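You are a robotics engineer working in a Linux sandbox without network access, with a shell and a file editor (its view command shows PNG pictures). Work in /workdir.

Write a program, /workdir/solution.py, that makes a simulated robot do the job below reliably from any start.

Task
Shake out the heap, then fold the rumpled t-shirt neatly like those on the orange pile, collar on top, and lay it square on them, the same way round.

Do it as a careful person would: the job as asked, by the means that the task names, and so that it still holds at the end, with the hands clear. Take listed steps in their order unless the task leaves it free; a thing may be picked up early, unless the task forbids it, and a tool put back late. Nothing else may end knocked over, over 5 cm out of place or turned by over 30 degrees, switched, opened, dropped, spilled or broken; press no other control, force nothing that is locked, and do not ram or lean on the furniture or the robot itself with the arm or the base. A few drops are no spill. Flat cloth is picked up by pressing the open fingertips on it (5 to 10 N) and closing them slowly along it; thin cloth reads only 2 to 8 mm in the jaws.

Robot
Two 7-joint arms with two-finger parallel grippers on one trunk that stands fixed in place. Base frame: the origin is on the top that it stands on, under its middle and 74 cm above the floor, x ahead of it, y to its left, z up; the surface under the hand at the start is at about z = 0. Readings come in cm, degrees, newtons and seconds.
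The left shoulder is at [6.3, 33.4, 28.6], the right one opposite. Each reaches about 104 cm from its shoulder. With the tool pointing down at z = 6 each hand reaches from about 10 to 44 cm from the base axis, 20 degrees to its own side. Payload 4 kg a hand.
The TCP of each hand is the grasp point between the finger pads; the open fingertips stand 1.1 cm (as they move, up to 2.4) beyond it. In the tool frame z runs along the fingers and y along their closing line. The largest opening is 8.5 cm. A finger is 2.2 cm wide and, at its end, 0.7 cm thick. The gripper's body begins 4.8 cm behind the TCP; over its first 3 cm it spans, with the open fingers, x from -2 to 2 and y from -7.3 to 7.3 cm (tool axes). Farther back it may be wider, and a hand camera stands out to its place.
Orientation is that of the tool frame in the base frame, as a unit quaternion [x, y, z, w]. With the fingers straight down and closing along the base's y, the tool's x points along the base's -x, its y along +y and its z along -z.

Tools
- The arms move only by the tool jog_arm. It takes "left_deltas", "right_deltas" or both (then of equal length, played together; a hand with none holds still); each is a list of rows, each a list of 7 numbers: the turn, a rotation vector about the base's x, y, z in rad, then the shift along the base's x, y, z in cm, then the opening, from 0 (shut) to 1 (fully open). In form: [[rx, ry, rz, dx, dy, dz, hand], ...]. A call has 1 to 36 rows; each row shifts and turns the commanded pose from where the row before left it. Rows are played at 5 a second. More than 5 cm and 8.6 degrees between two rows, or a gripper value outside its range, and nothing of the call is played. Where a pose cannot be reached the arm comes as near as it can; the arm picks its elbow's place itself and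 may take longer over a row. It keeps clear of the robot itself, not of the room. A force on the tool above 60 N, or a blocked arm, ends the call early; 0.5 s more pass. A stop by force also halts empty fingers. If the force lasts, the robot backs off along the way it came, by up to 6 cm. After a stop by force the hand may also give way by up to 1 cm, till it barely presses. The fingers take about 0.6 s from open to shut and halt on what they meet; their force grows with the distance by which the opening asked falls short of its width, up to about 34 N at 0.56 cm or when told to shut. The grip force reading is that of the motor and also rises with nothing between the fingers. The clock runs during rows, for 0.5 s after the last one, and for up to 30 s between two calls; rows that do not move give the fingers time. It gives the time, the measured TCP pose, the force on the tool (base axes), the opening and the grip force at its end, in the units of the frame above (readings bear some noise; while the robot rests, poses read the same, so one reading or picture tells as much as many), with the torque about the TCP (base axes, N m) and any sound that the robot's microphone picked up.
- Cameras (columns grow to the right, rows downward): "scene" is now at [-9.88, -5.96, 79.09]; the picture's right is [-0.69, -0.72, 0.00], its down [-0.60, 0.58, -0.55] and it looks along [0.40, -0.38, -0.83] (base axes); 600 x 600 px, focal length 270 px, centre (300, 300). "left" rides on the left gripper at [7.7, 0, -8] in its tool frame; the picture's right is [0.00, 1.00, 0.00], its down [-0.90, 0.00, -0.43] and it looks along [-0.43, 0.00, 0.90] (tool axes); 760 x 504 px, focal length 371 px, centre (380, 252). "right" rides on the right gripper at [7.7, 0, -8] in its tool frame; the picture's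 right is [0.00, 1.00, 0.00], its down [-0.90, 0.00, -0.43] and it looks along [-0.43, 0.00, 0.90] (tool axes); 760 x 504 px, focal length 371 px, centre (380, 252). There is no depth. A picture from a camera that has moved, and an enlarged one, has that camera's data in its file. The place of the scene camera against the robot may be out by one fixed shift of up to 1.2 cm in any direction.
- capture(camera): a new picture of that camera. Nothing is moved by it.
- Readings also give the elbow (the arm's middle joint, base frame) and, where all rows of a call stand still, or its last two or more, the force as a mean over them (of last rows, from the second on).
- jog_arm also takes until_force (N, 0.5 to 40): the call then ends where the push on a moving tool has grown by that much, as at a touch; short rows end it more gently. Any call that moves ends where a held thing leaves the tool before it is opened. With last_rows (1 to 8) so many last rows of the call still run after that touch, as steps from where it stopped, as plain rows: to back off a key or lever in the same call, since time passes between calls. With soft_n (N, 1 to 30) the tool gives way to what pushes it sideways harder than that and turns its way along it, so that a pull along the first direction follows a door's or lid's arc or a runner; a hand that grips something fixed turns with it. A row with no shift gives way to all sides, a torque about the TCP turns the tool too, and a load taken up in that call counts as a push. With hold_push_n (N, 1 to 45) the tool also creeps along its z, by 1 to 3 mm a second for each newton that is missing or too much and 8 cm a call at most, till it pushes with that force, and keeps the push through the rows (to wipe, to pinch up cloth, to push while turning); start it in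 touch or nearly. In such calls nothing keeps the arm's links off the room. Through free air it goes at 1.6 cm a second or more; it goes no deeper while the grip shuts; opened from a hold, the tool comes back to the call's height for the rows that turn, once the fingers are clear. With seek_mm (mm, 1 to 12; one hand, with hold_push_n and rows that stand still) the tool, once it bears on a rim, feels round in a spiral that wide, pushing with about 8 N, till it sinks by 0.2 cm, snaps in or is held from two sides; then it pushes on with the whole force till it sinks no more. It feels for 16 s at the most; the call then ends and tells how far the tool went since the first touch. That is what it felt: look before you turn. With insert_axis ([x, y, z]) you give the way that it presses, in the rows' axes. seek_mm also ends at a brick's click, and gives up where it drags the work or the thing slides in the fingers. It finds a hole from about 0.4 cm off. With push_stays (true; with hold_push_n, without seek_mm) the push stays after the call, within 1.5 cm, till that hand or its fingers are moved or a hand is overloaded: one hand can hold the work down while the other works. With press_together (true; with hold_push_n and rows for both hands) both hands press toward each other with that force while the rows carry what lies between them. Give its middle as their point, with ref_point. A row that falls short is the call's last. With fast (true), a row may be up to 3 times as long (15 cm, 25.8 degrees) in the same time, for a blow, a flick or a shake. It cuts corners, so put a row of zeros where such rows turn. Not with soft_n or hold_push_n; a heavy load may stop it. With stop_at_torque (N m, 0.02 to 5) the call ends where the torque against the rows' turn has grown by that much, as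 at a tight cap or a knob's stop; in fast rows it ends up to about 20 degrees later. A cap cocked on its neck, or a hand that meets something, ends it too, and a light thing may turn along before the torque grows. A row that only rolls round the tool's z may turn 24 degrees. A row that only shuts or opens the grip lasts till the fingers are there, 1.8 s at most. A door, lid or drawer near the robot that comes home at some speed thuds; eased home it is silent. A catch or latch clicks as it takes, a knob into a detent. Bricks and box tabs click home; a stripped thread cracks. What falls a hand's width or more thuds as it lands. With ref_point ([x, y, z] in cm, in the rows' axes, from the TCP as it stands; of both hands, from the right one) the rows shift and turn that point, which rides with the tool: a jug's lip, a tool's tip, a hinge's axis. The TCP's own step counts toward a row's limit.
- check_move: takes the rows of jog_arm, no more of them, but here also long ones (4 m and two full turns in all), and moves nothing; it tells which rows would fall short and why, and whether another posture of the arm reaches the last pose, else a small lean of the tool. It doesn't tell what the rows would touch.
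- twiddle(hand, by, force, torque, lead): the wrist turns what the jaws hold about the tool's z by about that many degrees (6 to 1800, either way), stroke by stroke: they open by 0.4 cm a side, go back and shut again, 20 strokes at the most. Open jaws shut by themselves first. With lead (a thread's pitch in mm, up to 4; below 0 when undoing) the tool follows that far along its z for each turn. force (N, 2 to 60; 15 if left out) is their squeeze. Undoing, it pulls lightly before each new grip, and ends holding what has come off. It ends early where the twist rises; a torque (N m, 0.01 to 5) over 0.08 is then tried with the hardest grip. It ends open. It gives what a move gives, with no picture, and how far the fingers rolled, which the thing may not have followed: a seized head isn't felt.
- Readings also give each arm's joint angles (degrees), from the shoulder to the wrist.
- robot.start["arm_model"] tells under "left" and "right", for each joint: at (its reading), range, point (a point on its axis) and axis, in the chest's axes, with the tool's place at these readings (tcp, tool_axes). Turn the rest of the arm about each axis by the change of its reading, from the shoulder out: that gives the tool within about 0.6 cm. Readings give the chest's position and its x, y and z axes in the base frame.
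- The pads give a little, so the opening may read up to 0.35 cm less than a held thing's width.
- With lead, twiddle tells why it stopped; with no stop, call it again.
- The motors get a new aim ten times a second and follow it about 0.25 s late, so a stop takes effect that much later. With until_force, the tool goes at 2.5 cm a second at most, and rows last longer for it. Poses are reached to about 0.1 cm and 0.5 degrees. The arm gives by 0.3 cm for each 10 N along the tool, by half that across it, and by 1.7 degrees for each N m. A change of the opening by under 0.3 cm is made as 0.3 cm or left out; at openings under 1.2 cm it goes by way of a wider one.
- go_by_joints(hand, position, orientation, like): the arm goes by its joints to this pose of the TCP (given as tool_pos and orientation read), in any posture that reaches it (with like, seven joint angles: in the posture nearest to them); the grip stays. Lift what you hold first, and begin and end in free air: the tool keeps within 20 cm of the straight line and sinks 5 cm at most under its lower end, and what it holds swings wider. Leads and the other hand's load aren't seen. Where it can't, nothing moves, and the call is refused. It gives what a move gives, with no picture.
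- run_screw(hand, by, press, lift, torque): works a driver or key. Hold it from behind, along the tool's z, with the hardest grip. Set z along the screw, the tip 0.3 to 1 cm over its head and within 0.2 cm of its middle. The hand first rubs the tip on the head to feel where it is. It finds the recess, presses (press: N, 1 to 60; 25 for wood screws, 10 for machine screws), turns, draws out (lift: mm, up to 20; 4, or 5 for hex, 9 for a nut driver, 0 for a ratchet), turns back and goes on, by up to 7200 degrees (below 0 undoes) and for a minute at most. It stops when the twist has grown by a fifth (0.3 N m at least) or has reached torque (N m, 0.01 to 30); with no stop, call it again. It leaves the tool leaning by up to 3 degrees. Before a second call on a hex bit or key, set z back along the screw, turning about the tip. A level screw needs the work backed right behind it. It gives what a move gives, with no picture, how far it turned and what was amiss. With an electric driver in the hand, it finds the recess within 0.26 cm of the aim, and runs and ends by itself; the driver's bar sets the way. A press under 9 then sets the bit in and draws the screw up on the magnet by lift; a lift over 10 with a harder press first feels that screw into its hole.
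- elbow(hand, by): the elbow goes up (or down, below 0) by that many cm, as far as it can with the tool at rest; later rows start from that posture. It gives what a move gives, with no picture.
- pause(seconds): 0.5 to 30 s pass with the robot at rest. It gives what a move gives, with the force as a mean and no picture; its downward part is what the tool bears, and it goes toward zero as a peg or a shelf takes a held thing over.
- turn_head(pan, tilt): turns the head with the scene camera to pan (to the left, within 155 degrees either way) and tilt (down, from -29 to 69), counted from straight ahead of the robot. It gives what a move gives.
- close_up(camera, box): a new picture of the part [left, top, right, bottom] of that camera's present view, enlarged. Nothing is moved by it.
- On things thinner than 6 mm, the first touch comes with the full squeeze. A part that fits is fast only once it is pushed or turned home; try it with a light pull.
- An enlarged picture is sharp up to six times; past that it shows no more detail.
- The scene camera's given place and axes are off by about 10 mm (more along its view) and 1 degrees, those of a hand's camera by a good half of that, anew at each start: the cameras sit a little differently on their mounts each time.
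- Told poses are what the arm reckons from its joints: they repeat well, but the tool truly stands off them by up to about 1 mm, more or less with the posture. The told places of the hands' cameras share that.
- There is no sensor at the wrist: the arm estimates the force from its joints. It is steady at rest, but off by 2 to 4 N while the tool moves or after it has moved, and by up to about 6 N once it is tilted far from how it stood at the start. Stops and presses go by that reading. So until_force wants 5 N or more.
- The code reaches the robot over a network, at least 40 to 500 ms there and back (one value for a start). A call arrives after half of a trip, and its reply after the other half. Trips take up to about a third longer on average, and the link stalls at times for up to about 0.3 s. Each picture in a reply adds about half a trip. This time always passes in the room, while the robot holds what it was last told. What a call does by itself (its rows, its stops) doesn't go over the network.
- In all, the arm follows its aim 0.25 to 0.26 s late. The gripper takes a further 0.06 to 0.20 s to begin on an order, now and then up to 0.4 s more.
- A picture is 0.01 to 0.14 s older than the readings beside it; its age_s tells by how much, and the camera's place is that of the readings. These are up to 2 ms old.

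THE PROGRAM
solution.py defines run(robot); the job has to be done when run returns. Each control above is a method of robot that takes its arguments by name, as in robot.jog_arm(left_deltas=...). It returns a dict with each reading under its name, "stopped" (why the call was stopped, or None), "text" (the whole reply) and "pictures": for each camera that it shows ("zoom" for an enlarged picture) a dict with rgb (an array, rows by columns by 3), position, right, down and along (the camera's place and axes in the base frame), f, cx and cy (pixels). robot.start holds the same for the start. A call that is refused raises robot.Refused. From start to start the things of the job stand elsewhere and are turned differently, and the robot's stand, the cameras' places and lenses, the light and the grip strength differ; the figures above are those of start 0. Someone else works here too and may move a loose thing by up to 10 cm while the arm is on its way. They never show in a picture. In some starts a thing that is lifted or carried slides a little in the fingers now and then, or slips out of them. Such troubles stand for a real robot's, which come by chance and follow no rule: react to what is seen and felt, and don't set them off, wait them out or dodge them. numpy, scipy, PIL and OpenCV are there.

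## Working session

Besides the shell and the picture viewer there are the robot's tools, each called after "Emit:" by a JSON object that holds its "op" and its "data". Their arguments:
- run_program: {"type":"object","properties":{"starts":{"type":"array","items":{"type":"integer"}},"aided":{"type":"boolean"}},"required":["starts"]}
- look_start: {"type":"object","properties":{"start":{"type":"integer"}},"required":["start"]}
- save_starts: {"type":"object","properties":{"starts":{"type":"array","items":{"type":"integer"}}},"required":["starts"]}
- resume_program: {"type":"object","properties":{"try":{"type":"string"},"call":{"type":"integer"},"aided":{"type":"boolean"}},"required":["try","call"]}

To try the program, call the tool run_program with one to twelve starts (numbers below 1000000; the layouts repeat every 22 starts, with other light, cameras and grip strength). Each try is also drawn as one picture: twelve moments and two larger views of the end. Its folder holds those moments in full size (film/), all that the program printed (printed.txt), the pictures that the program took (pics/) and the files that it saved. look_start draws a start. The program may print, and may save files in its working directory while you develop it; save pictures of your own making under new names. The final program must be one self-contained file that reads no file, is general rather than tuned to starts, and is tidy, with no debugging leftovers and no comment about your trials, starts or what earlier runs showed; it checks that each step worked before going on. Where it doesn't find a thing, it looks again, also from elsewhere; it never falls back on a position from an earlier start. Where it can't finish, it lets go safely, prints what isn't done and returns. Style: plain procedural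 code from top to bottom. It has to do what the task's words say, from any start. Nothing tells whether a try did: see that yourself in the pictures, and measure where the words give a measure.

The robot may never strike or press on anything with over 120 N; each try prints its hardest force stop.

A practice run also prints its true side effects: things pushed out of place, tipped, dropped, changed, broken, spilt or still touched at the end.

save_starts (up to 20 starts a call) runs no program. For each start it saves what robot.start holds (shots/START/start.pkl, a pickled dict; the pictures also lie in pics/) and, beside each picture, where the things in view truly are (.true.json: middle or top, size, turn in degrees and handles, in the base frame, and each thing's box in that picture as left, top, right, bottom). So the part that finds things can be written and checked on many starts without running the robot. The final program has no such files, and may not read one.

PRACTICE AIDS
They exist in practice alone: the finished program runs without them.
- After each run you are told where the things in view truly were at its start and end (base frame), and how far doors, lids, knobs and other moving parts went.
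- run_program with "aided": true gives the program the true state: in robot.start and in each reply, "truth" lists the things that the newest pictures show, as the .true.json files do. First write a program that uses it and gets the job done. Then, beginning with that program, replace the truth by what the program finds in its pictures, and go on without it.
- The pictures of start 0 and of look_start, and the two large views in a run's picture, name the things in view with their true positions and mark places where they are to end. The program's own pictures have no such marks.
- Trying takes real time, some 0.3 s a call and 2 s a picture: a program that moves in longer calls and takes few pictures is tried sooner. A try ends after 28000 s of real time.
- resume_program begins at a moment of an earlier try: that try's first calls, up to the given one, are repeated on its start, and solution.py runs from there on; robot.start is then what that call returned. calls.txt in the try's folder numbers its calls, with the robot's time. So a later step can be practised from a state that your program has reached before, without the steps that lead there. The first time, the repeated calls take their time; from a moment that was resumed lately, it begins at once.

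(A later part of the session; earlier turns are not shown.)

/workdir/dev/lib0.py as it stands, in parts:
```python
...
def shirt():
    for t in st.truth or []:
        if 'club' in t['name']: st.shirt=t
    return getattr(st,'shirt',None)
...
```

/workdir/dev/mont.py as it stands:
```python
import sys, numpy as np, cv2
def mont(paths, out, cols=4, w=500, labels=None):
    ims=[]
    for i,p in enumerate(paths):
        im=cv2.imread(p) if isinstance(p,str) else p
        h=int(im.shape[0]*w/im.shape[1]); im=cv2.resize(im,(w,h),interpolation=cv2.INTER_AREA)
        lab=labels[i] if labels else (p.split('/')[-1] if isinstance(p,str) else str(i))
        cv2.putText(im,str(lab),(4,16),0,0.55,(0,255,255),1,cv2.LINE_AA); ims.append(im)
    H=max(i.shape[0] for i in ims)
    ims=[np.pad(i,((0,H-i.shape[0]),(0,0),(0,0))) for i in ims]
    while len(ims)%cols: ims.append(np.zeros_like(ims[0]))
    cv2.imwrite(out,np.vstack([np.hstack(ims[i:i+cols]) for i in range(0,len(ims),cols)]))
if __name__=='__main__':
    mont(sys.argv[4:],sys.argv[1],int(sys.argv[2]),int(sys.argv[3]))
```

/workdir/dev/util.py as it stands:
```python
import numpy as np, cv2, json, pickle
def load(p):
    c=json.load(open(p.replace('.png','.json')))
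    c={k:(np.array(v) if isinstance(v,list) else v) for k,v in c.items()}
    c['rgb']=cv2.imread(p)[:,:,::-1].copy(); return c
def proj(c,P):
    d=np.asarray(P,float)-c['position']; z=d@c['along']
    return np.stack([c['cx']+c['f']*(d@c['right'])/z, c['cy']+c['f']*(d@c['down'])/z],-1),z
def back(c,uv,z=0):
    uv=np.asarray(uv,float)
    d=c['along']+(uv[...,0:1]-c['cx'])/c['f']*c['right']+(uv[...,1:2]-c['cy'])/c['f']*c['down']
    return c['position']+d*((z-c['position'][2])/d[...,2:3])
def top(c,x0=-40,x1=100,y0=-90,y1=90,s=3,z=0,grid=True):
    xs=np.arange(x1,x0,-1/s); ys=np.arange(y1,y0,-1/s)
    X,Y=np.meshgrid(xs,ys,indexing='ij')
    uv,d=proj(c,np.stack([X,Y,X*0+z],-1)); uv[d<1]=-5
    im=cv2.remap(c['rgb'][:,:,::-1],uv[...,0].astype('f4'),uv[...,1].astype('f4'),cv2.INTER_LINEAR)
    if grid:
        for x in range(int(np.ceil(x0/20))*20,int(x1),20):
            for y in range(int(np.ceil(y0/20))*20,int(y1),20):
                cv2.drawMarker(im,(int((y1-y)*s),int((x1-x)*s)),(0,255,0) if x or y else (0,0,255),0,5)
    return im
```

Emit:
{"op": "run_program", "data": {"starts": [0,4,1,5,7,8], "aided": true}}

```text
start 0: the program ran to its end; ended at 20 s after 12 calls; force stops 0; side effects: club tee is still touched; picture: runs/005_start0/film.png
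truly, at the start (base frame, cm): orange club t-shirt middle [36.0, -47.5, 3.5], its own corners (two of the hem, then the upper outer ends) [[42.5, -42.9, 0.2], [37.7, -49.0, 0.1], [28.6, -40.8, 0.1], [45.2, -49.5, 0.3]], the middle of its top edge [25.5, -49.1, 0.2], 17% lying open; folded orange t-shirt middle [49.7, -25.7, 3.1], turned 142.0 degrees; folded orange t-shirt middle [49.5, -27.3, 1.0], turned 139.0 degrees
truly, at the end (base frame, cm): orange club t-shirt middle [35.2, -47.4, 23.5], its own corners (two of the hem, then the upper outer ends) [[32.5, -43.9, 15.2], [38.4, -46.8, 23.4], [28.3, -47.1, 11.0], [38.5, -41.7, 7.6]], the middle of its top edge [33.4, -55.1, 12.7], 11% lying open; folded orange t-shirt middle [49.7, -25.7, 3.1], turned 142.0 degrees; folded orange t-shirt middle [49.5, -27.3, 1.0], turned 139.0 degrees
begin 09:46:33
[turn_head t=2.1 wall=3/3] L[45.4 -7.9 36.8] w8.52 F[-0.5, -0.1, 0.3] R[ 41.8 -55.8  30.9] w8.52 F[0.9, -0.1, 0.0] None []
      own [[42.5, -42.9, 0.2], [37.7, -49.0, 0.1], [28.6, -40.8, 0.1], [45.2, -49.5, 0.3]] neck [25.5, -49.1, 0.2] open 0.17 top 12.8
[]
[capture {'camera': 'scene'} wall=1]
[turn_head t=6.3 wall=5/10] L[45.4 -7.9 36.8] w8.52 F[-0.4, -0.1, 0.2] R[ 41.8 -55.8  30.9] w8.52 F[1.0, 0.0, 0.0] None []
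      own [[42.5, -42.9, 0.2], [37.7, -49.0, 0.1], [28.6, -40.8, 0.1], [45.2, -49.5, 0.3]] neck [25.5, -49.1, 0.2] open 0.17 top 12.8
[]
[capture {'camera': 'scene'} wall=2]
[turn_head t=9.6 wall=4/16] L[45.4 -7.9 36.8] w8.52 F[-0.2, -0.1, 0.1] R[ 41.8 -55.8  30.9] w8.52 F[1.0, 0.0, 0.0] None []
      own [[42.5, -42.9, 0.2], [37.7, -49.0, 0.1], [28.6, -40.8, 0.1], [45.2, -49.5, 0.3]] neck [25.5, -49.1, 0.2] open 0.17 top 12.8
[jog_arm t=10.7 wall=2/18] L[45.4 -7.9 36.8] w8.52 F[-0.5, -0.1, 0.0] R[ 36.  -47.5  27. ] w4.28 F[0.0, -0.5, 1.8] None []
      own [[42.5, -42.9, 0.2], [37.7, -49.0, 0.1], [28.6, -40.8, 0.1], [45.2, -49.5, 0.3]] neck [25.5, -49.1, 0.2] open 0.17 top 12.8
[capture {'camera': 'right'} wall=1]
[jog_arm t=15.5 wall=89/108] L[45.4 -7.9 36.7] w8.52 F[-0.4, 0.1, -0.2] R[ 36.  -47.5  40. ] w0.48 F[-0.3, 1.1, -1.0] None []
      own [[31.8, -43.6, 15.3], [38.2, -46.3, 23.4], [27.8, -48.0, 11.1], [37.3, -41.0, 7.7]] neck [35.3, -54.6, 12.4] open 0.11 top 39.6
[pause t=17.1 wall=17/126] L[45.4 -7.9 36.8] w8.52 F[-0.3, -0.1, -0.1] R[ 36.  -47.5  40. ] w0.48 F[-0.7, 1.1, -0.9] None []
      own [[32.3, -43.9, 15.2], [38.3, -46.7, 23.4], [28.2, -47.4, 11.0], [38.1, -41.6, 7.6]] neck [33.7, -55.2, 12.7] open 0.12 top 39.6
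[pause t=18.6 wall=15/140] L[45.4 -7.9 36.8] w8.52 F[-0.4, -0.2, 0.1] R[ 36.  -47.5  40. ] w0.48 F[-0.7, 1.0, -0.9] None []
      own [[32.4, -43.9, 15.2], [38.4, -46.8, 23.4], [28.3, -47.1, 11.0], [38.3, -41.8, 7.6]] neck [33.4, -55.1, 12.7] open 0.11 top 39.6
[pause t=20.2 wall=12/153] L[45.4 -7.9 36.8] w8.52 F[-0.4, 0.0, 0.0] R[ 36.  -47.5  40. ] w0.48 F[-0.7, 1.0, -0.9] None []
      own [[32.5, -43.9, 15.2], [38.4, -46.8, 23.4], [28.3, -47.1, 11.0], [38.4, -41.7, 7.6]] neck [33.4, -55.1, 12.7] open 0.12 top 39.6
[capture {'camera': 'scene'} wall=2]

start 4: the program ran to its end; ended at 21 s after 12 calls; force stops 0; side effects: club tee is still touched; picture: runs/005_start4/film.png
truly, at the start (base frame, cm): orange club t-shirt middle [31.5, 46.7, 3.5], its own corners (two of the hem, then the upper outer ends) [[23.7, 44.7, 0.2], [30.4, 48.7, 0.1], [36.0, 37.7, 0.1], [23.6, 51.8, 0.3]], the middle of its top edge [41.9, 44.4, 0.2], 17% lying open
truly, at the end (base frame, cm): orange club t-shirt middle [32.1, 47.0, 23.5], its own corners (two of the hem, then the upper outer ends) [[32.2, 41.3, 14.5], [29.2, 48.1, 23.6], [40.5, 48.2, 11.9], [25.2, 44.4, 7.2]], the middle of its top edge [36.9, 53.2, 12.4], 12% lying open
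begin 09:46:35
[turn_head t=3.2 wall=4/4] L[39.1 58.8 30.9] w8.53 F[0.0, 0.0, 0.0] R[37.6  1.3 29.7] w8.53 F[0.0, 0.0, 0.0] None []
      own [[23.7, 44.7, 0.2], [30.4, 48.7, 0.1], [36.0, 37.7, 0.1], [23.6, 51.8, 0.3]] neck [41.9, 44.4, 0.2] open 0.17 top 12.8
[]
[capture {'camera': 'scene'} wall=3]
[turn_head t=7.5 wall=5/13] L[39.1 58.8 30.9] w8.53 F[0.1, 0.0, 0.0] R[37.6  1.3 29.7] w8.53 F[0.0, 0.0, -0.1] None []
      own [[23.7, 44.7, 0.2], [30.4, 48.7, 0.1], [36.0, 37.7, 0.1], [23.6, 51.8, 0.3]] neck [41.9, 44.4, 0.2] open 0.17 top 12.8
[]
[capture {'camera': 'scene'} wall=2]
[turn_head t=9.8 wall=3/17] L[39.1 58.8 30.9] w8.53 F[0.1, 0.1, -0.1] R[37.6  1.3 29.7] w8.53 F[0.0, 0.1, -0.1] None []
      own [[23.7, 44.7, 0.2], [30.4, 48.7, 0.1], [36.0, 37.7, 0.1], [23.6, 51.8, 0.3]] neck [41.9, 44.4, 0.2] open 0.17 top 12.8
[jog_arm t=11.2 wall=2/19] L[31.5 46.7 27. ] w4.25 F[-1.6, -1.1, -0.2] R[37.6  1.3 29.7] w8.53 F[-0.1, 0.1, -0.1] None []
      own [[23.7, 44.7, 0.2], [30.4, 48.7, 0.1], [36.0, 37.7, 0.1], [23.6, 51.8, 0.3]] neck [41.9, 44.4, 0.2] open 0.17 top 12.8
[capture {'camera': 'left'} wall=1]
[jog_arm t=16.2 wall=93/114] L[31.4 46.8 40. ] w0.44 F[-1.4, 0.2, -1.1] R[37.6  1.3 29.7] w8.53 F[-0.1, 0.2, -0.1] None []
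      own [[31.6, 41.0, 14.6], [29.3, 48.2, 23.6], [40.4, 47.3, 11.9], [25.2, 44.9, 7.2]] neck [37.2, 52.5, 12.3] open 0.13 top 40.1
[pause t=17.8 wall=17/131] L[31.5 46.8 40. ] w0.44 F[-1.4, 0.1, -1.1] R[37.6  1.3 29.7] w8.53 F[0.0, 0.1, -0.2] None []
      own [[32.4, 41.3, 14.6], [29.2, 48.0, 23.6], [40.4, 48.2, 11.9], [25.1, 43.9, 7.3]] neck [36.8, 53.2, 12.3] open 0.13 top 40.1
[pause t=19.5 wall=13/144] L[31.5 46.8 40. ] w0.44 F[-1.3, 0.2, -1.2] R[37.6  1.3 29.7] w8.53 F[0.0, 0.1, 0.0] None []
      own [[32.2, 41.4, 14.5], [29.2, 48.2, 23.6], [40.5, 48.3, 11.9], [25.2, 44.5, 7.2]] neck [36.9, 53.3, 12.4] open 0.12 top 40.1
[pause t=21.1 wall=13/157] L[31.5 46.8 40. ] w0.44 F[-1.4, 0.1, -1.1] R[37.6  1.3 29.7] w8.53 F[0.0, 0.2, -0.1] None []
      own [[32.2, 41.3, 14.5], [29.2, 48.1, 23.6], [40.5, 48.1, 11.9], [25.2, 44.4, 7.2]] neck [36.9, 53.2, 12.4] open 0.12 top 40.1
[capture {'camera': 'scene'} wall=2]

start 1: the program ran to its end; ended at 24 s after 12 calls; force stops 0; side effects: club tee is still touched; picture: runs/005_start1/film.png
truly, at the start (base frame, cm): orange club t-shirt middle [52.2, 8.1, 3.5], its own corners (two of the hem, then the upper outer ends) [[46.7, 14.0, 0.2], [53.4, 10.0, 0.1], [46.4, -0.1, 0.1], [53.0, 17.5, 0.3]], the middle of its top edge [55.1, -2.1, 0.2], 17% lying open; folded orange t-shirt middle [32.7, 38.8, 3.1], turned -131.0 degrees; folded orange t-shirt middle [34.1, 38.5, 1.0], turned -133.0 degrees
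truly, at the end (base frame, cm): orange club t-shirt middle [51.8, 8.2, 24.2], its own corners (two of the hem, then the upper outer ends) [[46.7, 7.5, 16.5], [51.1, 10.4, 23.5], [58.4, 3.7, 10.8], [43.5, 10.6, 9.9]], the middle of its top edge [62.6, 8.3, 13.2], 13% lying open
begin 09:46:37
[turn_head t=2.6 wall=3/3] L[48.4 39.9 29.7] w8.53 F[0.1, 0.0, 0.1] R[37.4 -4.  28.3] w8.53 F[0.0, 0.2, 0.1] None []
      own [[46.7, 14.0, 0.2], [53.4, 10.0, 0.1], [46.4, -0.1, 0.1], [53.0, 17.5, 0.3]] neck [55.1, -2.1, 0.2] open 0.17 top 12.8
[]
[capture {'camera': 'scene'} wall=2]
[turn_head t=7.0 wall=5/11] L[48.4 39.9 29.7] w8.53 F[0.2, 0.1, 0.2] R[37.4 -4.  28.3] w8.53 F[0.1, 0.2, 0.2] None []
      own [[46.7, 14.0, 0.2], [53.4, 10.0, 0.1], [46.4, -0.1, 0.1], [53.0, 17.5, 0.3]] neck [55.1, -2.1, 0.2] open 0.17 top 12.8
[]
[capture {'camera': 'scene'} wall=2]
[turn_head t=9.9 wall=3/16] L[48.4 39.9 29.7] w8.53 F[0.2, 0.1, 0.2] R[37.4 -4.  28.3] w8.53 F[0.2, 0.2, 0.0] None []
      own [[46.7, 14.0, 0.2], [53.4, 10.0, 0.1], [46.4, -0.1, 0.1], [53.0, 17.5, 0.3]] neck [55.1, -2.1, 0.2] open 0.17 top 12.8
[jog_arm t=12.8 wall=4/21] L[52.2  8.3 26.9] w4.24 F[-1.6, 0.5, -0.4] R[37.4 -4.1 28.3] w8.53 F[-0.1, 0.2, 0.1] None []
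      own [[46.7, 14.0, 0.2], [53.4, 10.0, 0.1], [46.4, -0.1, 0.1], [53.0, 17.5, 0.3]] neck [55.1, -2.1, 0.2] open 0.17 top 12.8
[capture {'camera': 'left'} wall=2]
[jog_arm t=18.6 wall=79/102] L[52.1  8.  39. ] w0.43 F[-0.5, -0.6, -0.9] R[37.4 -4.1 28.3] w8.53 F[0.1, 0.3, 0.1] None ['left hand out of reach, approached as far as the arm can: row 12 (row 12: joint 6, 7 at its end (1 is at the shoulder); short by 1.1 cm and 0.0 degrees)']
      own [[46.9, 7.8, 16.6], [51.2, 10.6, 23.5], [57.7, 3.3, 10.8], [44.3, 10.4, 9.8]] neck [62.3, 7.9, 13.1] open 0.13 top 38.6
[pause t=20.3 wall=14/116] L[52.1  8.  39. ] w0.43 F[-0.7, -0.4, -1.0] R[37.4 -4.1 28.3] w8.53 F[0.0, 0.2, 0.0] None []
      own [[46.8, 7.3, 16.5], [51.1, 10.3, 23.5], [58.5, 3.7, 10.8], [43.7, 10.0, 9.8]] neck [62.6, 8.3, 13.2] open 0.13 top 38.6
[pause t=21.9 wall=12/128] L[52.1  8.  39. ] w0.43 F[-0.7, -0.4, -1.0] R[37.4 -4.1 28.3] w8.53 F[0.0, 0.2, 0.2] None []
      own [[46.7, 7.4, 16.6], [51.1, 10.3, 23.5], [58.4, 3.7, 10.8], [43.4, 10.5, 9.9]] neck [62.6, 8.3, 13.2] open 0.13 top 38.6
[pause t=23.6 wall=10/138] L[52.1  8.  39. ] w0.43 F[-0.7, -0.4, -1.0] R[37.4 -4.1 28.3] w8.53 F[-0.1, 0.3, 0.1] None []
      own [[46.7, 7.4, 16.6], [51.0, 10.3, 23.5], [58.3, 3.5, 10.8], [43.3, 10.4, 9.9]] neck [62.5, 8.1, 13.1] open 0.13 top 38.6
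[capture {'camera': 'scene'} wall=2]

start 5: the program ran to its end; ended at 24 s after 12 calls; force stops 0; side effects: club tee is still touched; picture: runs/005_start5/film.png
truly, at the start (base frame, cm): orange club t-shirt middle [56.9, 15.3, 3.5], its own corners (two of the hem, then the upper outer ends) [[52.3, 21.9, 0.2], [58.4, 17.0, 0.1], [50.0, 8.0, 0.1], [59.0, 24.5, 0.3]], the middle of its top edge [58.3, 4.7, 0.2], 17% lying open; folded orange t-shirt middle [39.1, 48.3, 3.1], turned -134.0 degrees; folded orange t-shirt middle [40.0, 48.0, 1.0], turned -137.0 degrees
truly, at the end (base frame, cm): orange club t-shirt middle [57.0, 15.9, 25.8], its own corners (two of the hem, then the upper outer ends) [[51.3, 16.1, 17.3], [57.0, 17.7, 24.5], [61.7, 11.4, 13.0], [50.4, 20.7, 10.7]], the middle of its top edge [65.9, 9.6, 17.5], 13% lying open
begin 09:46:37
[turn_head t=2.8 wall=4/4] L[44.4 40.3 31.6] w8.53 F[0.0, 0.1, 0.1] R[37.6 -0.6 37.3] w8.53 F[-0.2, 0.3, 0.0] None []
      own [[52.3, 21.9, 0.2], [58.4, 17.0, 0.1], [50.0, 8.0, 0.1], [59.0, 24.5, 0.3]] neck [58.3, 4.7, 0.2] open 0.17 top 12.8
[]
[capture {'camera': 'scene'} wall=3]
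[turn_head t=7.4 wall=5/12] L[44.4 40.3 31.6] w8.53 F[-0.1, 0.0, -0.1] R[37.6 -0.6 37.3] w8.53 F[-0.1, 0.2, 0.2] None []
      own [[52.3, 21.9, 0.2], [58.4, 17.0, 0.1], [50.0, 8.0, 0.1], [59.0, 24.5, 0.3]] neck [58.3, 4.7, 0.2] open 0.17 top 12.8
[]
[capture {'camera': 'scene'} wall=2]
[turn_head t=10.3 wall=3/17] L[44.4 40.3 31.6] w8.53 F[-0.2, -0.1, 0.1] R[37.6 -0.6 37.3] w8.53 F[-0.1, 0.3, 0.1] None []
      own [[52.3, 21.9, 0.2], [58.4, 17.0, 0.1], [50.0, 8.0, 0.1], [59.0, 24.5, 0.3]] neck [58.3, 4.7, 0.2] open 0.17 top 12.8
[jog_arm t=12.9 wall=4/21] L[56.9 15.5 27.1] w4.33 F[0.3, -1.3, -0.9] R[37.6 -0.6 37.3] w8.53 F[0.1, 0.1, 0.3] None []
      own [[52.3, 21.9, 0.2], [58.4, 17.0, 0.1], [50.0, 8.0, 0.1], [59.0, 24.5, 0.3]] neck [58.3, 4.7, 0.2] open 0.17 top 12.8
[capture {'camera': 'left'} wall=2]
[jog_arm t=18.1 wall=76/99] L[56.9 15.2 40. ] w0.43 F[0.3, -0.1, -1.2] R[37.6 -0.6 37.3] w8.53 F[0.1, 0.4, 0.2] None []
      own [[51.0, 15.8, 17.3], [56.8, 17.7, 24.5], [60.7, 11.1, 12.9], [49.8, 20.9, 10.8]] neck [64.9, 9.1, 17.3] open 0.13 top 40.1
[pause t=19.9 wall=15/114] L[56.9 15.3 40. ] w0.43 F[0.4, -0.3, -0.4] R[37.6 -0.6 37.3] w8.53 F[0.1, 0.2, 0.1] None []
      own [[51.3, 16.2, 17.3], [57.0, 17.6, 24.5], [61.6, 11.2, 13.0], [50.5, 21.0, 10.7]] neck [65.7, 9.2, 17.5] open 0.13 top 40.1
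[pause t=21.6 wall=13/126] L[56.9 15.3 40. ] w0.43 F[0.2, -0.3, -0.6] R[37.6 -0.6 37.3] w8.53 F[0.0, 0.2, 0.3] None []
      own [[51.2, 16.0, 17.3], [56.9, 17.6, 24.5], [61.6, 11.2, 13.0], [50.3, 20.6, 10.7]] neck [65.8, 9.4, 17.5] open 0.13 top 40.1
[pause t=23.3 wall=10/136] L[56.9 15.3 40. ] w0.43 F[0.1, -0.4, -0.3] R[37.6 -0.6 37.3] w8.53 F[0.0, 0.3, 0.2] None []
      own [[51.2, 16.0, 17.3], [57.0, 17.6, 24.5], [61.5, 11.2, 13.0], [50.3, 20.6, 10.7]] neck [65.8, 9.4, 17.5] open 0.13 top 40.1
[capture {'camera': 'scene'} wall=3]

start 7: the program ran to its end; ended at 28 s after 12 calls; force stops 0; side effects: club tee is still touched; picture: runs/005_start7/film.png
truly, at the start (base frame, cm): orange club t-shirt middle [62.7, 23.1, 3.5], its own corners (two of the hem, then the upper outer ends) [[57.7, 29.5, 0.2], [64.1, 25.0, 0.1], [56.3, 15.4, 0.1], [64.2, 32.5, 0.3]], the middle of its top edge [64.8, 12.7, 0.2], 18% lying open; folded orange t-shirt middle [38.9, 46.0, 3.1], turned -119.0 degrees; folded orange t-shirt middle [40.6, 46.3, 1.0], turned -121.0 degrees
truly, at the end (base frame, cm): orange club t-shirt middle [62.6, 23.3, 24.8], its own corners (two of the hem, then the upper outer ends) [[56.8, 22.5, 16.5], [62.0, 25.1, 24.9], [67.4, 18.5, 11.5], [55.6, 28.0, 10.1]], the middle of its top edge [73.8, 20.5, 14.5], 14% lying open
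begin 09:46:31
[turn_head t=2.8 wall=4/4] L[39.9 36.9 33. ] w8.53 F[0.0, 0.4, 0.0] R[37.6  1.2 31.1] w8.53 F[-0.1, 0.0, 0.1] None []
      own [[57.7, 29.5, 0.2], [64.1, 25.0, 0.1], [56.3, 15.4, 0.1], [64.2, 32.5, 0.3]] neck [64.8, 12.7, 0.2] open 0.18 top 12.8
[]
[capture {'camera': 'scene'} wall=3]
[turn_head t=7.4 wall=6/13] L[39.9 36.9 33. ] w8.53 F[0.1, 0.3, 0.1] R[37.6  1.2 31.1] w8.53 F[0.0, -0.2, 0.1] None []
      own [[57.7, 29.5, 0.2], [64.1, 25.0, 0.1], [56.3, 15.4, 0.1], [64.2, 32.5, 0.3]] neck [64.8, 12.7, 0.2] open 0.18 top 12.8
[]
[capture {'camera': 'scene'} wall=2]
[turn_head t=10.4 wall=4/18] L[39.9 36.9 33. ] w8.53 F[0.1, 0.4, 0.0] R[37.6  1.2 31.1] w8.53 F[0.1, -0.1, 0.1] None []
      own [[57.7, 29.5, 0.2], [64.1, 25.0, 0.1], [56.3, 15.4, 0.1], [64.2, 32.5, 0.3]] neck [64.8, 12.7, 0.2] open 0.18 top 12.8
[jog_arm t=13.2 wall=4/22] L[62.7 23.2 27.1] w4.24 F[-2.6, -0.6, 1.4] R[37.6  1.2 31.1] w8.53 F[1.4, -0.7, -0.5] None []
      own [[57.7, 29.5, 0.2], [64.1, 25.0, 0.1], [56.3, 15.4, 0.1], [64.2, 32.5, 0.3]] neck [64.8, 12.7, 0.2] open 0.18 top 12.8
[capture {'camera': 'left'} wall=2]
[jog_arm t=22.7 wall=120/144] L[62.8 23.  40. ] w0.48 F[-1.0, -0.7, 1.4] R[37.6  1.2 31.1] w8.53 F[1.4, -0.7, -0.5] None []
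      own [[56.7, 22.3, 16.6], [62.0, 25.0, 24.9], [67.3, 18.1, 11.6], [55.5, 27.5, 10.1]] neck [73.9, 20.2, 14.5] open 0.14 top 39.4
[pause t=24.4 wall=11/155] L[62.8 23.  40. ] w0.48 F[-1.0, -0.7, 1.4] R[37.6  1.2 31.1] w8.53 F[1.4, -0.7, -0.5] None []
      own [[56.7, 22.4, 16.5], [62.0, 25.1, 24.9], [67.9, 18.7, 11.5], [55.5, 27.9, 10.1]] neck [74.2, 20.9, 14.6] open 0.14 top 39.4
[pause t=26.2 wall=11/166] L[62.8 23.  40. ] w0.48 F[-1.0, -0.6, 1.4] R[37.6  1.2 31.1] w8.53 F[1.5, -0.7, -0.5] None []
      own [[56.8, 22.3, 16.5], [62.0, 25.1, 24.9], [67.6, 18.6, 11.5], [55.6, 27.4, 10.1]] neck [74.0, 20.7, 14.5] open 0.14 top 39.4
[pause t=27.9 wall=10/176] L[62.8 23.  40. ] w0.48 F[-1.0, -0.7, 1.4] R[37.6  1.2 31.1] w8.53 F[1.5, -0.7, -0.6] None []
      own [[56.8, 22.3, 16.5], [62.0, 25.0, 24.9], [67.6, 18.4, 11.5], [55.6, 27.5, 10.1]] neck [74.1, 20.6, 14.6] open 0.14 top 39.4
[capture {'camera': 'scene'} wall=4]

start 8: the program ran to its end; ended at 24 s after 12 calls; force stops 0; side effects: club tee is still touched; picture: runs/005_start8/film.png
truly, at the start (base frame, cm): orange club t-shirt middle [32.1, -58.3, 3.5], its own corners (two of the hem, then the upper outer ends) [[37.8, -52.6, 0.2], [34.1, -59.4, 0.1], [23.7, -52.8, 0.1], [41.5, -58.7, 0.3]], the middle of its top edge [22.0, -61.5, 0.2], 17% lying open; folded orange t-shirt middle [54.9, -25.0, 3.1], turned 114.0 degrees; folded orange t-shirt middle [54.3, -25.8, 1.0], turned 111.0 degrees
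truly, at the end (base frame, cm): orange club t-shirt middle [31.3, -58.2, 23.8], its own corners (two of the hem, then the upper outer ends) [[28.1, -54.2, 15.7], [33.7, -57.8, 23.7], [24.3, -57.5, 11.2], [34.6, -52.9, 7.8]], the middle of its top edge [30.1, -65.7, 12.9], 11% lying open; folded orange t-shirt middle [54.9, -25.0, 3.1], turned 114.0 degrees; folded orange t-shirt middle [54.3, -25.8, 1.0], turned 111.0 degrees
begin 09:46:35
[turn_head t=2.0 wall=3/3] L[45.2 -8.6 30.5] w8.51 F[0.1, -0.2, 0.1] R[ 41.1 -47.3  34.1] w8.51 F[0.0, -0.1, 0.0] None []
      own [[37.8, -52.6, 0.2], [34.1, -59.4, 0.1], [23.7, -52.8, 0.1], [41.5, -58.7, 0.3]] neck [22.0, -61.5, 0.2] open 0.17 top 12.8
[]
[capture {'camera': 'scene'} wall=1]
[turn_head t=6.3 wall=6/10] L[45.2 -8.6 30.6] w8.51 F[0.1, -0.3, 0.1] R[ 41.1 -47.3  34.1] w8.51 F[0.1, -0.1, -0.1] None []
      own [[37.8, -52.6, 0.2], [34.1, -59.4, 0.1], [23.7, -52.8, 0.1], [41.5, -58.7, 0.3]] neck [22.0, -61.5, 0.2] open 0.17 top 12.8
[]
[capture {'camera': 'scene'} wall=2]
[turn_head t=9.6 wall=4/16] L[45.2 -8.6 30.5] w8.51 F[0.1, -0.2, 0.1] R[ 41.1 -47.3  34.1] w8.51 F[0.1, -0.2, -0.1] None []
      own [[37.8, -52.6, 0.2], [34.1, -59.4, 0.1], [23.7, -52.8, 0.1], [41.5, -58.7, 0.3]] neck [22.0, -61.5, 0.2] open 0.17 top 12.8
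[jog_arm t=11.2 wall=3/19] L[45.2 -8.6 30.6] w8.51 F[0.0, -0.2, 0.0] R[ 32.  -58.3  27. ] w4.25 F[1.1, 1.0, -0.1] None []
      own [[37.8, -52.6, 0.2], [34.1, -59.4, 0.1], [23.7, -52.8, 0.1], [41.5, -58.7, 0.3]] neck [22.0, -61.5, 0.2] open 0.17 top 12.8
[capture {'camera': 'right'} wall=1]
[jog_arm t=19.5 wall=131/151] L[45.2 -8.6 30.5] w8.51 F[-0.1, -0.2, 0.2] R[ 32.1 -58.2  40. ] w0.68 F[0.4, -0.2, -2.0] None []
      own [[28.2, -54.1, 15.7], [33.6, -57.7, 23.7], [24.0, -58.3, 11.2], [34.2, -52.4, 7.8]] neck [31.5, -65.6, 12.8] open 0.11 top 39.8
[pause t=21.1 wall=13/164] L[45.2 -8.6 30.5] w8.51 F[0.1, -0.2, 0.3] R[ 32.1 -58.2  40. ] w0.68 F[0.1, 0.0, -1.7] None []
      own [[27.9, -54.2, 15.7], [33.7, -57.7, 23.7], [24.2, -57.8, 11.2], [34.1, -52.6, 7.8]] neck [30.6, -65.7, 12.9] open 0.11 top 39.8
[pause t=22.7 wall=12/176] L[45.2 -8.6 30.6] w8.51 F[0.1, -0.3, 0.3] R[ 32.1 -58.2  40. ] w0.68 F[0.1, 0.0, -1.6] None []
      own [[28.1, -54.2, 15.7], [33.8, -57.8, 23.7], [24.4, -57.5, 11.2], [34.7, -52.7, 7.8]] neck [30.4, -65.6, 12.9] open 0.11 top 39.8
[pause t=24.3 wall=11/187] L[45.2 -8.6 30.5] w8.51 F[0.0, -0.2, 0.3] R[ 32.1 -58.2  40. ] w0.68 F[0.0, 0.1, -1.4] None []
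      own [[28.1, -54.2, 15.7], [33.7, -57.8, 23.7], [24.2, -57.5, 11.2], [34.6, -52.9, 7.8]] neck [30.1, -65.7, 12.9] open 0.11 top 39.8
[capture {'camera': 'scene'} wall=2]
```

```bash
cd /workdir; ls runs/005_start0/pics | tr '\n' ' '; python3 - <<'E'
import sys,glob; sys.path.insert(0,'dev')
from mont import mont
from util import *
ims=[]
for s in (0,4,1):
    ps=sorted(glob.glob(f'runs/005_start{s}/pics/*scene.png'))[:3]
    T=[top(load(p),-130,100,-130,130,2.5,grid=False) for p in ps]
    out=np.zeros_like(T[0])
    for t in T[::-1]:
        m=t.sum(2)>0; out[m]=t[m]
    ims.append(out)
mont(ims,'view/a.png',3,650)
ims=[sorted(glob.glob(f'runs/005_start{s}/pics/*[tt].png'))[-1] for s in (0,4,1,5,7,8)]
mont(ims,'view/b.png',3,600)
E
```

```text
000_left.json 000_left.png 000_right.json 000_right.png 000_scene.json 000_scene.png 002_scene.json 002_scene.png 004_scene.json 004_scene.png 007_right.json 007_right.png 013_scene.json 013_scene.png 
```

View /workdir/view/a.png

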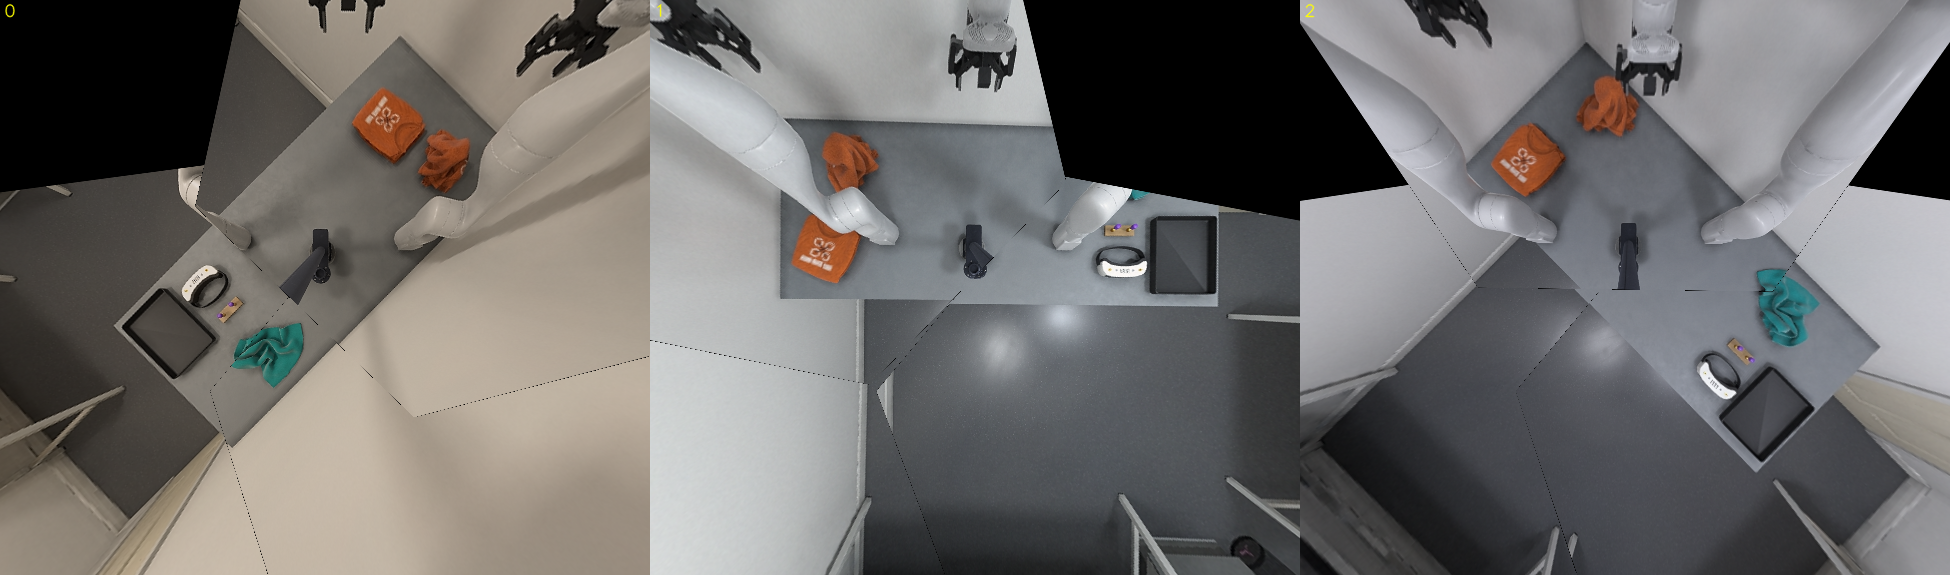

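View /workdir/view/b.png

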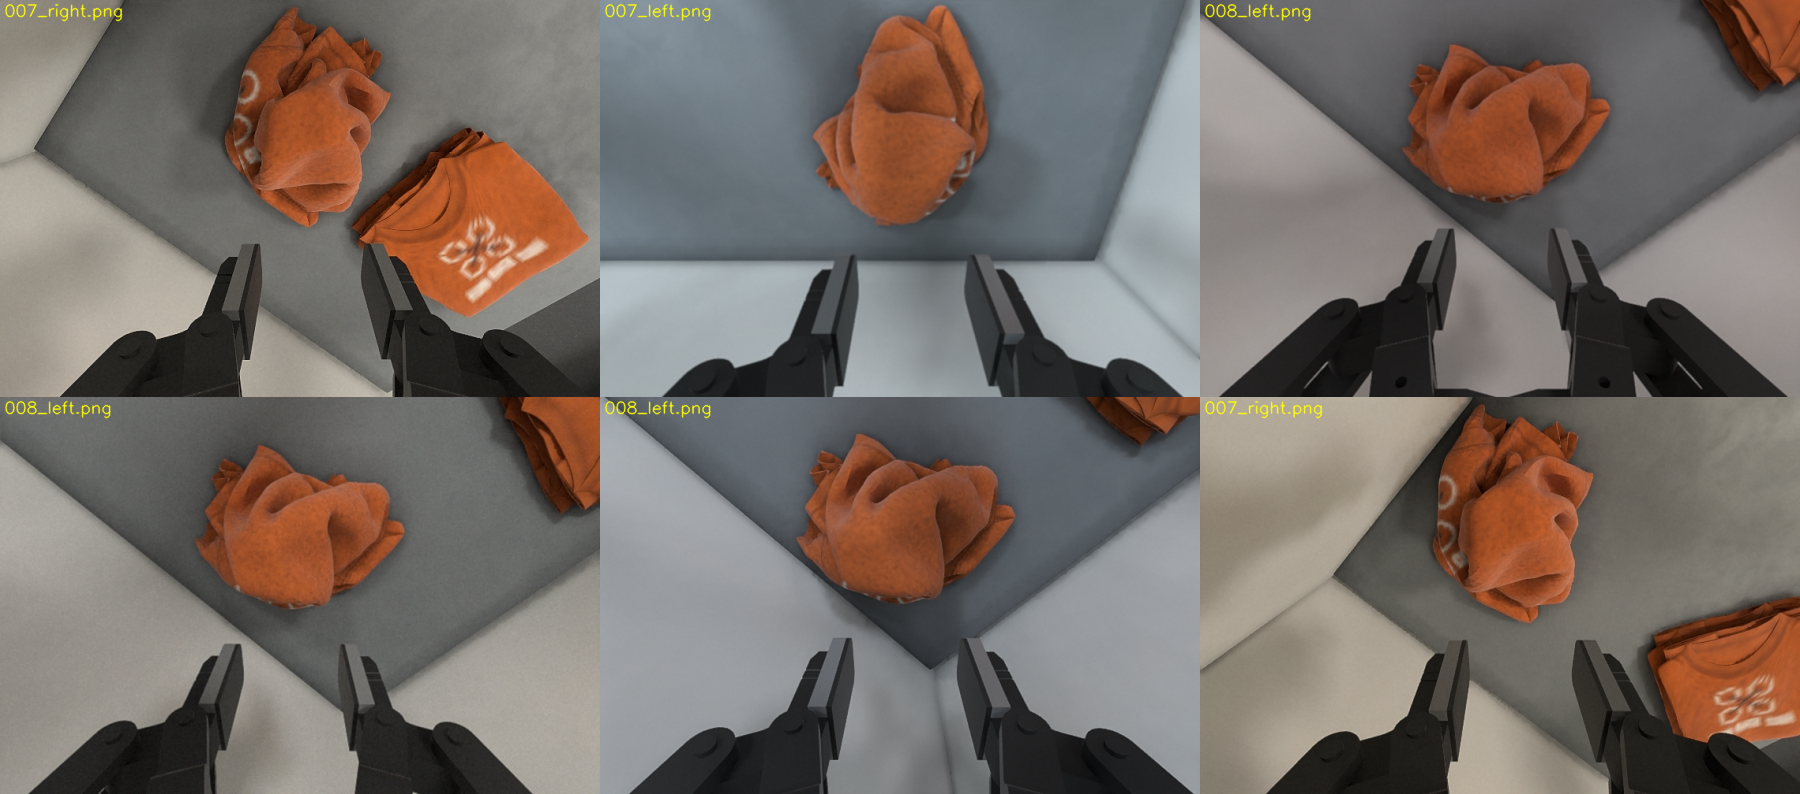

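```bash
cd /workdir; cat > dev/lib1.py <<'E'
import numpy as np, time, os, sys, json, cv2, pickle
from scipy.spatial.transform import Rotation as Rot
np.set_printoptions(precision=1,suppress=True,linewidth=200)
H=('left','right')
class S: pass
st=S()
SH={'left':np.array([6.,33.,28.6]),'right':np.array([6.,-33.,28.6])}
def log(*a): print(*a,file=st.log,flush=True)
def init(robot):
    st.robot=robot; st.r=robot.start; st.t0=time.time(); st.log=open('log.txt','a'); st.n=0
    st.truth=None; st.shirt=None; note(st.r)
    if 'left_tool_pos' not in st.r: call('pause',seconds=0.5)
    st.grip={h:(0.0 if st.r[h+'_width']<1.6 else min(1,st.r[h+'_width']/8.5)) for h in H}
def note(r):
    if r.get('truth'):
        st.truth=r['truth']
        for t in st.truth:
            if 'club' in t['name']: st.shirt=t
def pos(h): return np.array(st.r[h+'_tool_pos'])
def rot(h): return Rot.from_quat(st.r[h+'_orientation'])
def unit(a): return np.array([np.cos(np.radians(a)),np.sin(np.radians(a))])
def ang(v): return np.degrees(np.arctan2(v[1],v[0]))
def wrap(a): return (a+180)%360-180
def heading(h,p): return ang(np.asarray(p)[:2]-SH[h][:2])
def R_of(q):
    return Rot.from_rotvec(np.radians([q[5],-q[4],0]))*Rot.from_euler('z',q[3],degrees=True)*Rot.from_quat([1,0,0,0])
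def state(h):
    R=rot(h); z=R.apply([0,0,1]); t=np.degrees(np.arccos(np.clip(-z[2],-1,1))); l=z[:2]/max(np.hypot(*z[:2]),1e-9)*t
    x=(Rot.from_rotvec(np.radians([l[1],-l[0],0])).inv()*R).apply([1,0,0]); p=pos(h)
    hd=heading(h,p-31*z); j7=st.r[h+'_joint angles'][6]*(-1 if h=='left' else 1)
    return np.array([*p,hd+j7+wrap(ang(x)-hd-j7),*l,st.grip[h]])
def Q(h,p,tilt=0,spin=0,g=None,yaw=None,lean=None):
    hd=heading(h,p); l=unit(hd if lean is None else lean)*tilt
    return np.array([*p,hd+(spin if yaw is None else wrap(yaw-hd)),*l,st.grip[h] if g is None else g],float)
def call(name,**k):
    t=time.time(); r=getattr(st.robot,name)(**k); note(r); st.n+=1
    if 'left_tool_pos' in r:
        st.r=r; s=st.shirt
        extra=[l for l in r['text'].split('\n') if not l.startswith(('left_','right_','chest','head','time','left joints','right joints'))]
        log(f"[{st.n} {name} t={r['time']} wall={time.time()-t:.0f}/{time.time()-st.t0:.0f}] L{pos('left')} w{r['left_width']} F{r['left_force']} R{pos('right')} w{r['right_width']} F{r['right_force']}",r['stopped'] or '',extra or '')
        if s: log('      own',s['own_corners'],'neck',s['neck'],'open',s['lies_open'],'top',s['top_z'])
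    else: log(f'[{st.n} {name} {k if name!="check_move" else r["text"]}]')
    return r
def rows_for(segs,fast=False):
    cur={h:state(h) for h in H}; rows={h:[] for h in H}; used=set()
    for s in segs:
        n=s.get('n',1); tgt={}
        for h in H:
            q=s.get(h)
            if q is None: q=cur[h]
            else:
                used.add(h)
                if np.ndim(q)==0: q=np.r_[cur[h][:6],q]
                elif len(q)==3: q=np.r_[q,cur[h][3:]]
            tgt[h]=q=np.array(q,float); d=q-cur[h]
            n=max(n,int(np.ceil(np.linalg.norm(d[:3])/s.get('step',14 if fast else 4.8))),int(np.ceil(np.linalg.norm(d[3:6])/(24 if fast else 8.0))))
        for h in H:
            a=cur[h]
            for i in range(n):
                b=cur[h]+(tgt[h]-cur[h])*(i+1)/n
                rows[h].append([*(R_of(b)*R_of(a).inv()).as_rotvec(),*(b[:3]-a[:3]),float(np.clip(b[6] if s.get('ramp') else tgt[h][6],0,1))]); a=b
            cur[h]=tgt[h]
    return {h:rows[h] for h in used},cur
def go(*segs,**k):
    rows,cur=rows_for(segs,k.get('fast'))
    for h in rows: st.grip[h]=cur[h][6]
    for i in range(0,len(next(iter(rows.values()))),36):
        r=call('jog_arm',**{h+'_deltas':rows[h][i:i+36] for h in rows},**k)
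        if r['stopped']: break
    return r
def cap(c): return call('capture',camera=c)['pictures'][c]
def zoom(c,box): return call('close_up',camera=c,box=[int(b) for b in box])['pictures']['zoom']
def head(p,t): return call('turn_head',pan=p,tilt=t)
def own(i): return np.array(st.shirt['own_corners'][i])
def tip(w): return 1.1+min(1.3,np.sqrt(5.71**2-(w/2-0.49)**2)-4.3)
def proj(c,P):
    d=np.asarray(P,float)-c['position']; z=d@c['along']
    return np.stack([c['cx']+c['f']*(d@c['right'])/z, c['cy']+c['f']*(d@c['down'])/z],-1)
def look(P,r):
    c=cap('scene'); uv=proj(c,P); k=r*c['f']/((np.array(P)-c['position'])@c['along'])
    return zoom('scene',np.clip([uv[0]-k,uv[1]-k,uv[0]+k,uv[1]+k],0,600))
E
cat > solution.py <<'E'
import sys; sys.path.insert(0,'/workdir/dev')
from lib1 import *
def pinch(h,p,yaw,w=3.5,press=0.2):
    q=Q(h,[p[0],p[1],8],yaw=yaw,g=w/8.5)
    go({h:q})
    cap(h)
    go({h:[p[0],p[1],3.5]},{h:[p[0],p[1],tip(w)-press],'n':2})
    go({h:np.r_[p[0],p[1],2.4-press,q[3:6],0],'n':5,'ramp':1})
def run(robot):
    init(robot)
    head(0,50)
    c=np.array(st.shirt['centre'])
    go({'left':Q('left',[c[0],c[1],22],spin=-90,g=0.5),'right':Q('right',[30,-25,25],g=0.5)})
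    go({'left':[c[0],c[1],9]},{'left':0},{'left':[c[0],c[1],30]},{'left':Q('left',[35,-5,38],spin=-90,g=0)})
    go({'left':[35,-5,30]},{'left':[35,10,18]})
    look([35,0,10],30)
    i=int(np.argmin([own(i)[1]+own(i)[2] for i in range(4)])); p=own(i); d=pos('left')[:2]-p[:2]; d/=np.linalg.norm(d)
    log('corner',i,p)
    pinch('right',p[:2]+1.5*d,ang(d)-90)
    go({'left':0.6},{'left':Q('left',[30,30,35],spin=-90,g=0.6),'right':[*p[:2],10]},{'right':Q('right',[35,5,70],tilt=75,g=0)})
    look([35,5,40],35)
    go({'right':Q('right',[35,3,55],tilt=60)},{'right':Q('right',[35,-12,42],tilt=45)})
    look([35,0,20],35)
E

```

```text
(no output)
```

Emit:
{"op": "run_program", "data": {"starts": [5,1], "aided": true}}

```text
start 5: the program ran to its end; ended at 36 s after 17 calls; force stops 0; side effects: club tee is still touched; picture: runs/006_start5/film.png
truly, at the start (base frame, cm): orange club t-shirt middle [56.9, 15.3, 3.5], its own corners (two of the hem, then the upper outer ends) [[52.3, 21.9, 0.2], [58.4, 17.0, 0.1], [50.0, 8.0, 0.1], [59.0, 24.5, 0.3]], the middle of its top edge [58.3, 4.7, 0.2], 17% lying open; folded orange t-shirt middle [39.1, 48.3, 3.1], turned -134.0 degrees; folded orange t-shirt middle [40.0, 48.0, 1.0], turned -137.0 degrees
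truly, at the end (base frame, cm): orange club t-shirt middle [35.6, -5.8, 12.4], its own corners (two of the hem, then the upper outer ends) [[30.2, 0.3, 0.1], [40.1, -12.5, 1.9], [37.0, -12.2, 39.3], [40.0, 4.6, 0.1]], the middle of its top edge [39.3, -15.3, 13.8], 18% lying open; folded orange t-shirt middle [39.1, 48.3, 3.1], turned -134.0 degrees; folded orange t-shirt middle [40.0, 48.0, 1.0], turned -137.0 degrees

start 1: the program ran to its end; ended at 36 s after 17 calls; force stops 1, the hardest at 60 N; side effects: club tee is still touched; picture: runs/006_start1/film.png
truly, at the start (base frame, cm): orange club t-shirt middle [52.2, 8.1, 3.5], its own corners (two of the hem, then the upper outer ends) [[46.7, 14.0, 0.2], [53.4, 10.0, 0.1], [46.4, -0.1, 0.1], [53.0, 17.5, 0.3]], the middle of its top edge [55.1, -2.1, 0.2], 17% lying open; folded orange t-shirt middle [32.7, 38.8, 3.1], turned -131.0 degrees; folded orange t-shirt middle [34.1, 38.5, 1.0], turned -133.0 degrees
truly, at the end (base frame, cm): orange club t-shirt middle [37.6, -5.6, 13.5], its own corners (two of the hem, then the upper outer ends) [[29.1, 5.2, 0.2], [40.7, -1.6, 5.4], [36.9, -10.5, 39.7], [37.9, 3.7, 0.1]], the middle of its top edge [35.6, -16.4, 15.2], 15% lying open; folded orange t-shirt middle [32.7, 38.8, 3.1], turned -131.0 degrees; folded orange t-shirt middle [34.1, 38.5, 1.0], turned -133.0 degrees
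```

```bash
cd /workdir; cat runs/006_start5/log.txt; grep -v own runs/006_start1/log.txt | head -5; python3 dev/mont.py view/a.png 4 500 $(ls runs/006_start[51]/pics/*.png | grep -v -e 000_ -e scene)
```

```text
[1 turn_head t=1.3 wall=1/1] L[44.4 40.3 31.6] w8.53 F[0.2, 0.0, -0.1] R[37.6 -0.6 37.3] w8.53 F[-0.1, 0.1, 0.1]  
      own [[52.3, 21.9, 0.2], [58.4, 17.0, 0.1], [50.0, 8.0, 0.1], [59.0, 24.5, 0.3]] neck [58.3, 4.7, 0.2] open 0.17 top 12.8
[2 jog_arm t=9.2 wall=10/11] L[56.6 16.2 22.3] w4.33 F[0.1, -0.3, -0.1] R[ 30.1 -24.2  25.5] w4.24 F[-0.8, 4.2, 1.6]  
      own [[52.3, 21.9, 0.2], [58.4, 17.0, 0.1], [50.0, 8.0, 0.1], [59.0, 24.5, 0.3]] neck [58.3, 4.7, 0.2] open 0.17 top 12.8
[3 jog_arm t=10.1 wall=2/13] L[57.  15.5 22.1] w4.33 F[-0.6, -0.7, 0.4] R[ 29.8 -24.7  25.2] w4.24 F[-2.4, 8.1, 0.9]  
      own [[52.3, 21.9, 0.2], [58.4, 17.0, 0.1], [50.0, 8.0, 0.1], [59.0, 24.5, 0.3]] neck [58.3, 4.7, 0.2] open 0.17 top 12.8
[4 jog_arm t=19.4 wall=82/96] L[34.9 -5.  37.9] w0.6 F[0.4, -1.1, -2.4] R[ 29.8 -24.7  25.2] w4.24 F[-2.3, 8.2, 0.8]  
      own [[28.7, -4.5, 14.9], [35.9, -4.5, 21.9], [30.1, -10.8, 8.3], [32.1, 0.0, 5.0]] neck [37.4, -12.3, 10.4] open 0.11 top 38.0
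[5 jog_arm t=21.5 wall=21/117] L[35.  10.1 18. ] w0.6 F[-0.5, 0.0, -0.9] R[ 29.8 -24.7  25.2] w4.24 F[-2.5, 8.0, 0.8]  
      own [[28.6, 3.1, 1.4], [36.6, 6.7, 2.8], [29.6, -9.0, 0.1], [31.5, -0.1, 0.1]] neck [34.3, -9.7, 1.7] open 0.18 top 18.3
[6 capture {'camera': 'scene'}]
[7 close_up {'camera': 'scene', 'box': [192, 239, 407, 455]}]
corner 2 [29.6 -9.   0.1]
[8 jog_arm t=24.0 wall=19/144] L[35.1 10.  18.1] w0.6 F[-0.4, -0.7, -1.0] R[30.1 -7.9  7.9] w3.56 F[0.8, -0.7, -0.1]  
      own [[28.6, 3.1, 1.4], [36.6, 6.7, 2.8], [29.6, -9.0, 0.1], [31.5, -0.1, 0.1]] neck [34.4, -9.7, 1.7] open 0.18 top 18.3
[9 capture {'camera': 'right'}]
[10 jog_arm t=25.6 wall=12/158] L[35.1 10.  18.1] w0.6 F[-0.5, -0.6, -1.2] R[30.  -7.5  2.6] w3.6 F[0.4, -0.5, 10.1]  
      own [[28.6, 3.1, 1.4], [36.5, 6.6, 2.8], [29.5, -8.8, 0.1], [31.5, -0.1, 0.1]] neck [34.3, -9.8, 1.7] open 0.18 top 18.3
[11 jog_arm t=27.3 wall=14/173] L[35.1 10.  18.1] w0.6 F[-0.5, -0.7, -1.1] R[30.2 -7.2  2.7] w0.8 F[-0.8, 2.0, 20.6]  
      own [[28.6, 3.0, 1.4], [36.4, 6.5, 2.8], [29.9, -7.5, 0.0], [31.5, -0.1, 0.1]] neck [34.4, -10.0, 1.7] open 0.18 top 18.3
[12 jog_arm t=32.5 wall=46/219] L[30. 30. 35.] w5.08 F[1.3, 0.2, -1.3] R[34.9  4.6 69.2] w0.24 F[-1.2, 3.4, -1.0]  
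      own [[31.1, 5.3, 13.5], [38.5, 9.4, 30.2], [37.4, 5.8, 67.7], [41.2, 10.0, 18.1]] neck [38.5, -0.5, 43.3] open 0.11 top 69.4
[13 capture {'camera': 'scene'}]
[14 close_up {'camera': 'scene', 'box': [98, 93, 450, 445]}]
[15 jog_arm t=35.6 wall=16/240] L[30. 30. 35.] w5.08 F[1.3, 0.3, -1.3] R[ 35.  -12.1  41.9] w0.24 F[-0.6, 0.5, -1.9]  
      own [[30.2, 0.3, 0.1], [37.7, -16.1, 1.9], [37.0, -12.2, 39.3], [40.0, 4.6, 0.1]] neck [39.2, -15.3, 13.8] open 0.19 top 41.0
[16 capture {'camera': 'scene'}]
[17 close_up {'camera': 'scene', 'box': [160, 187, 438, 465]}]
[1 turn_head t=1.2 wall=1/1] L[48.4 39.9 29.7] w8.53 F[0.1, 0.0, 0.1] R[37.4 -4.  28.3] w8.53 F[0.1, 0.2, 0.1]  
[2 jog_arm t=9.0 wall=10/12] L[51.9  9.7 22.5] w4.24 F[-0.6, -0.5, -1.4] R[ 30.5 -23.7  25.1] w4.28 F[-2.1, 5.5, 0.2]  
[3 jog_arm t=10.1 wall=2/14] L[52.2  8.  22. ] w4.2 F[-1.9, -0.3, 0.0] R[ 30.1 -24.6  24.9] w4.28 F[-3.0, 6.1, -0.6]  
[4 jog_arm t=19.4 wall=76/90] L[35.  -5.  38.1] w0.36 F[-2.7, -0.7, -1.9] R[ 30.1 -24.7  24.9] w4.28 F[-4.0, 10.2, -2.0]  
[5 jog_arm t=22.2 wall=22/113] L[34.9  9.9 18. ] w0.36 F[-1.4, -0.7, -1.2] R[ 30.1 -24.7  24.9] w4.28 F[-4.7, 10.3, -2.0]  
```

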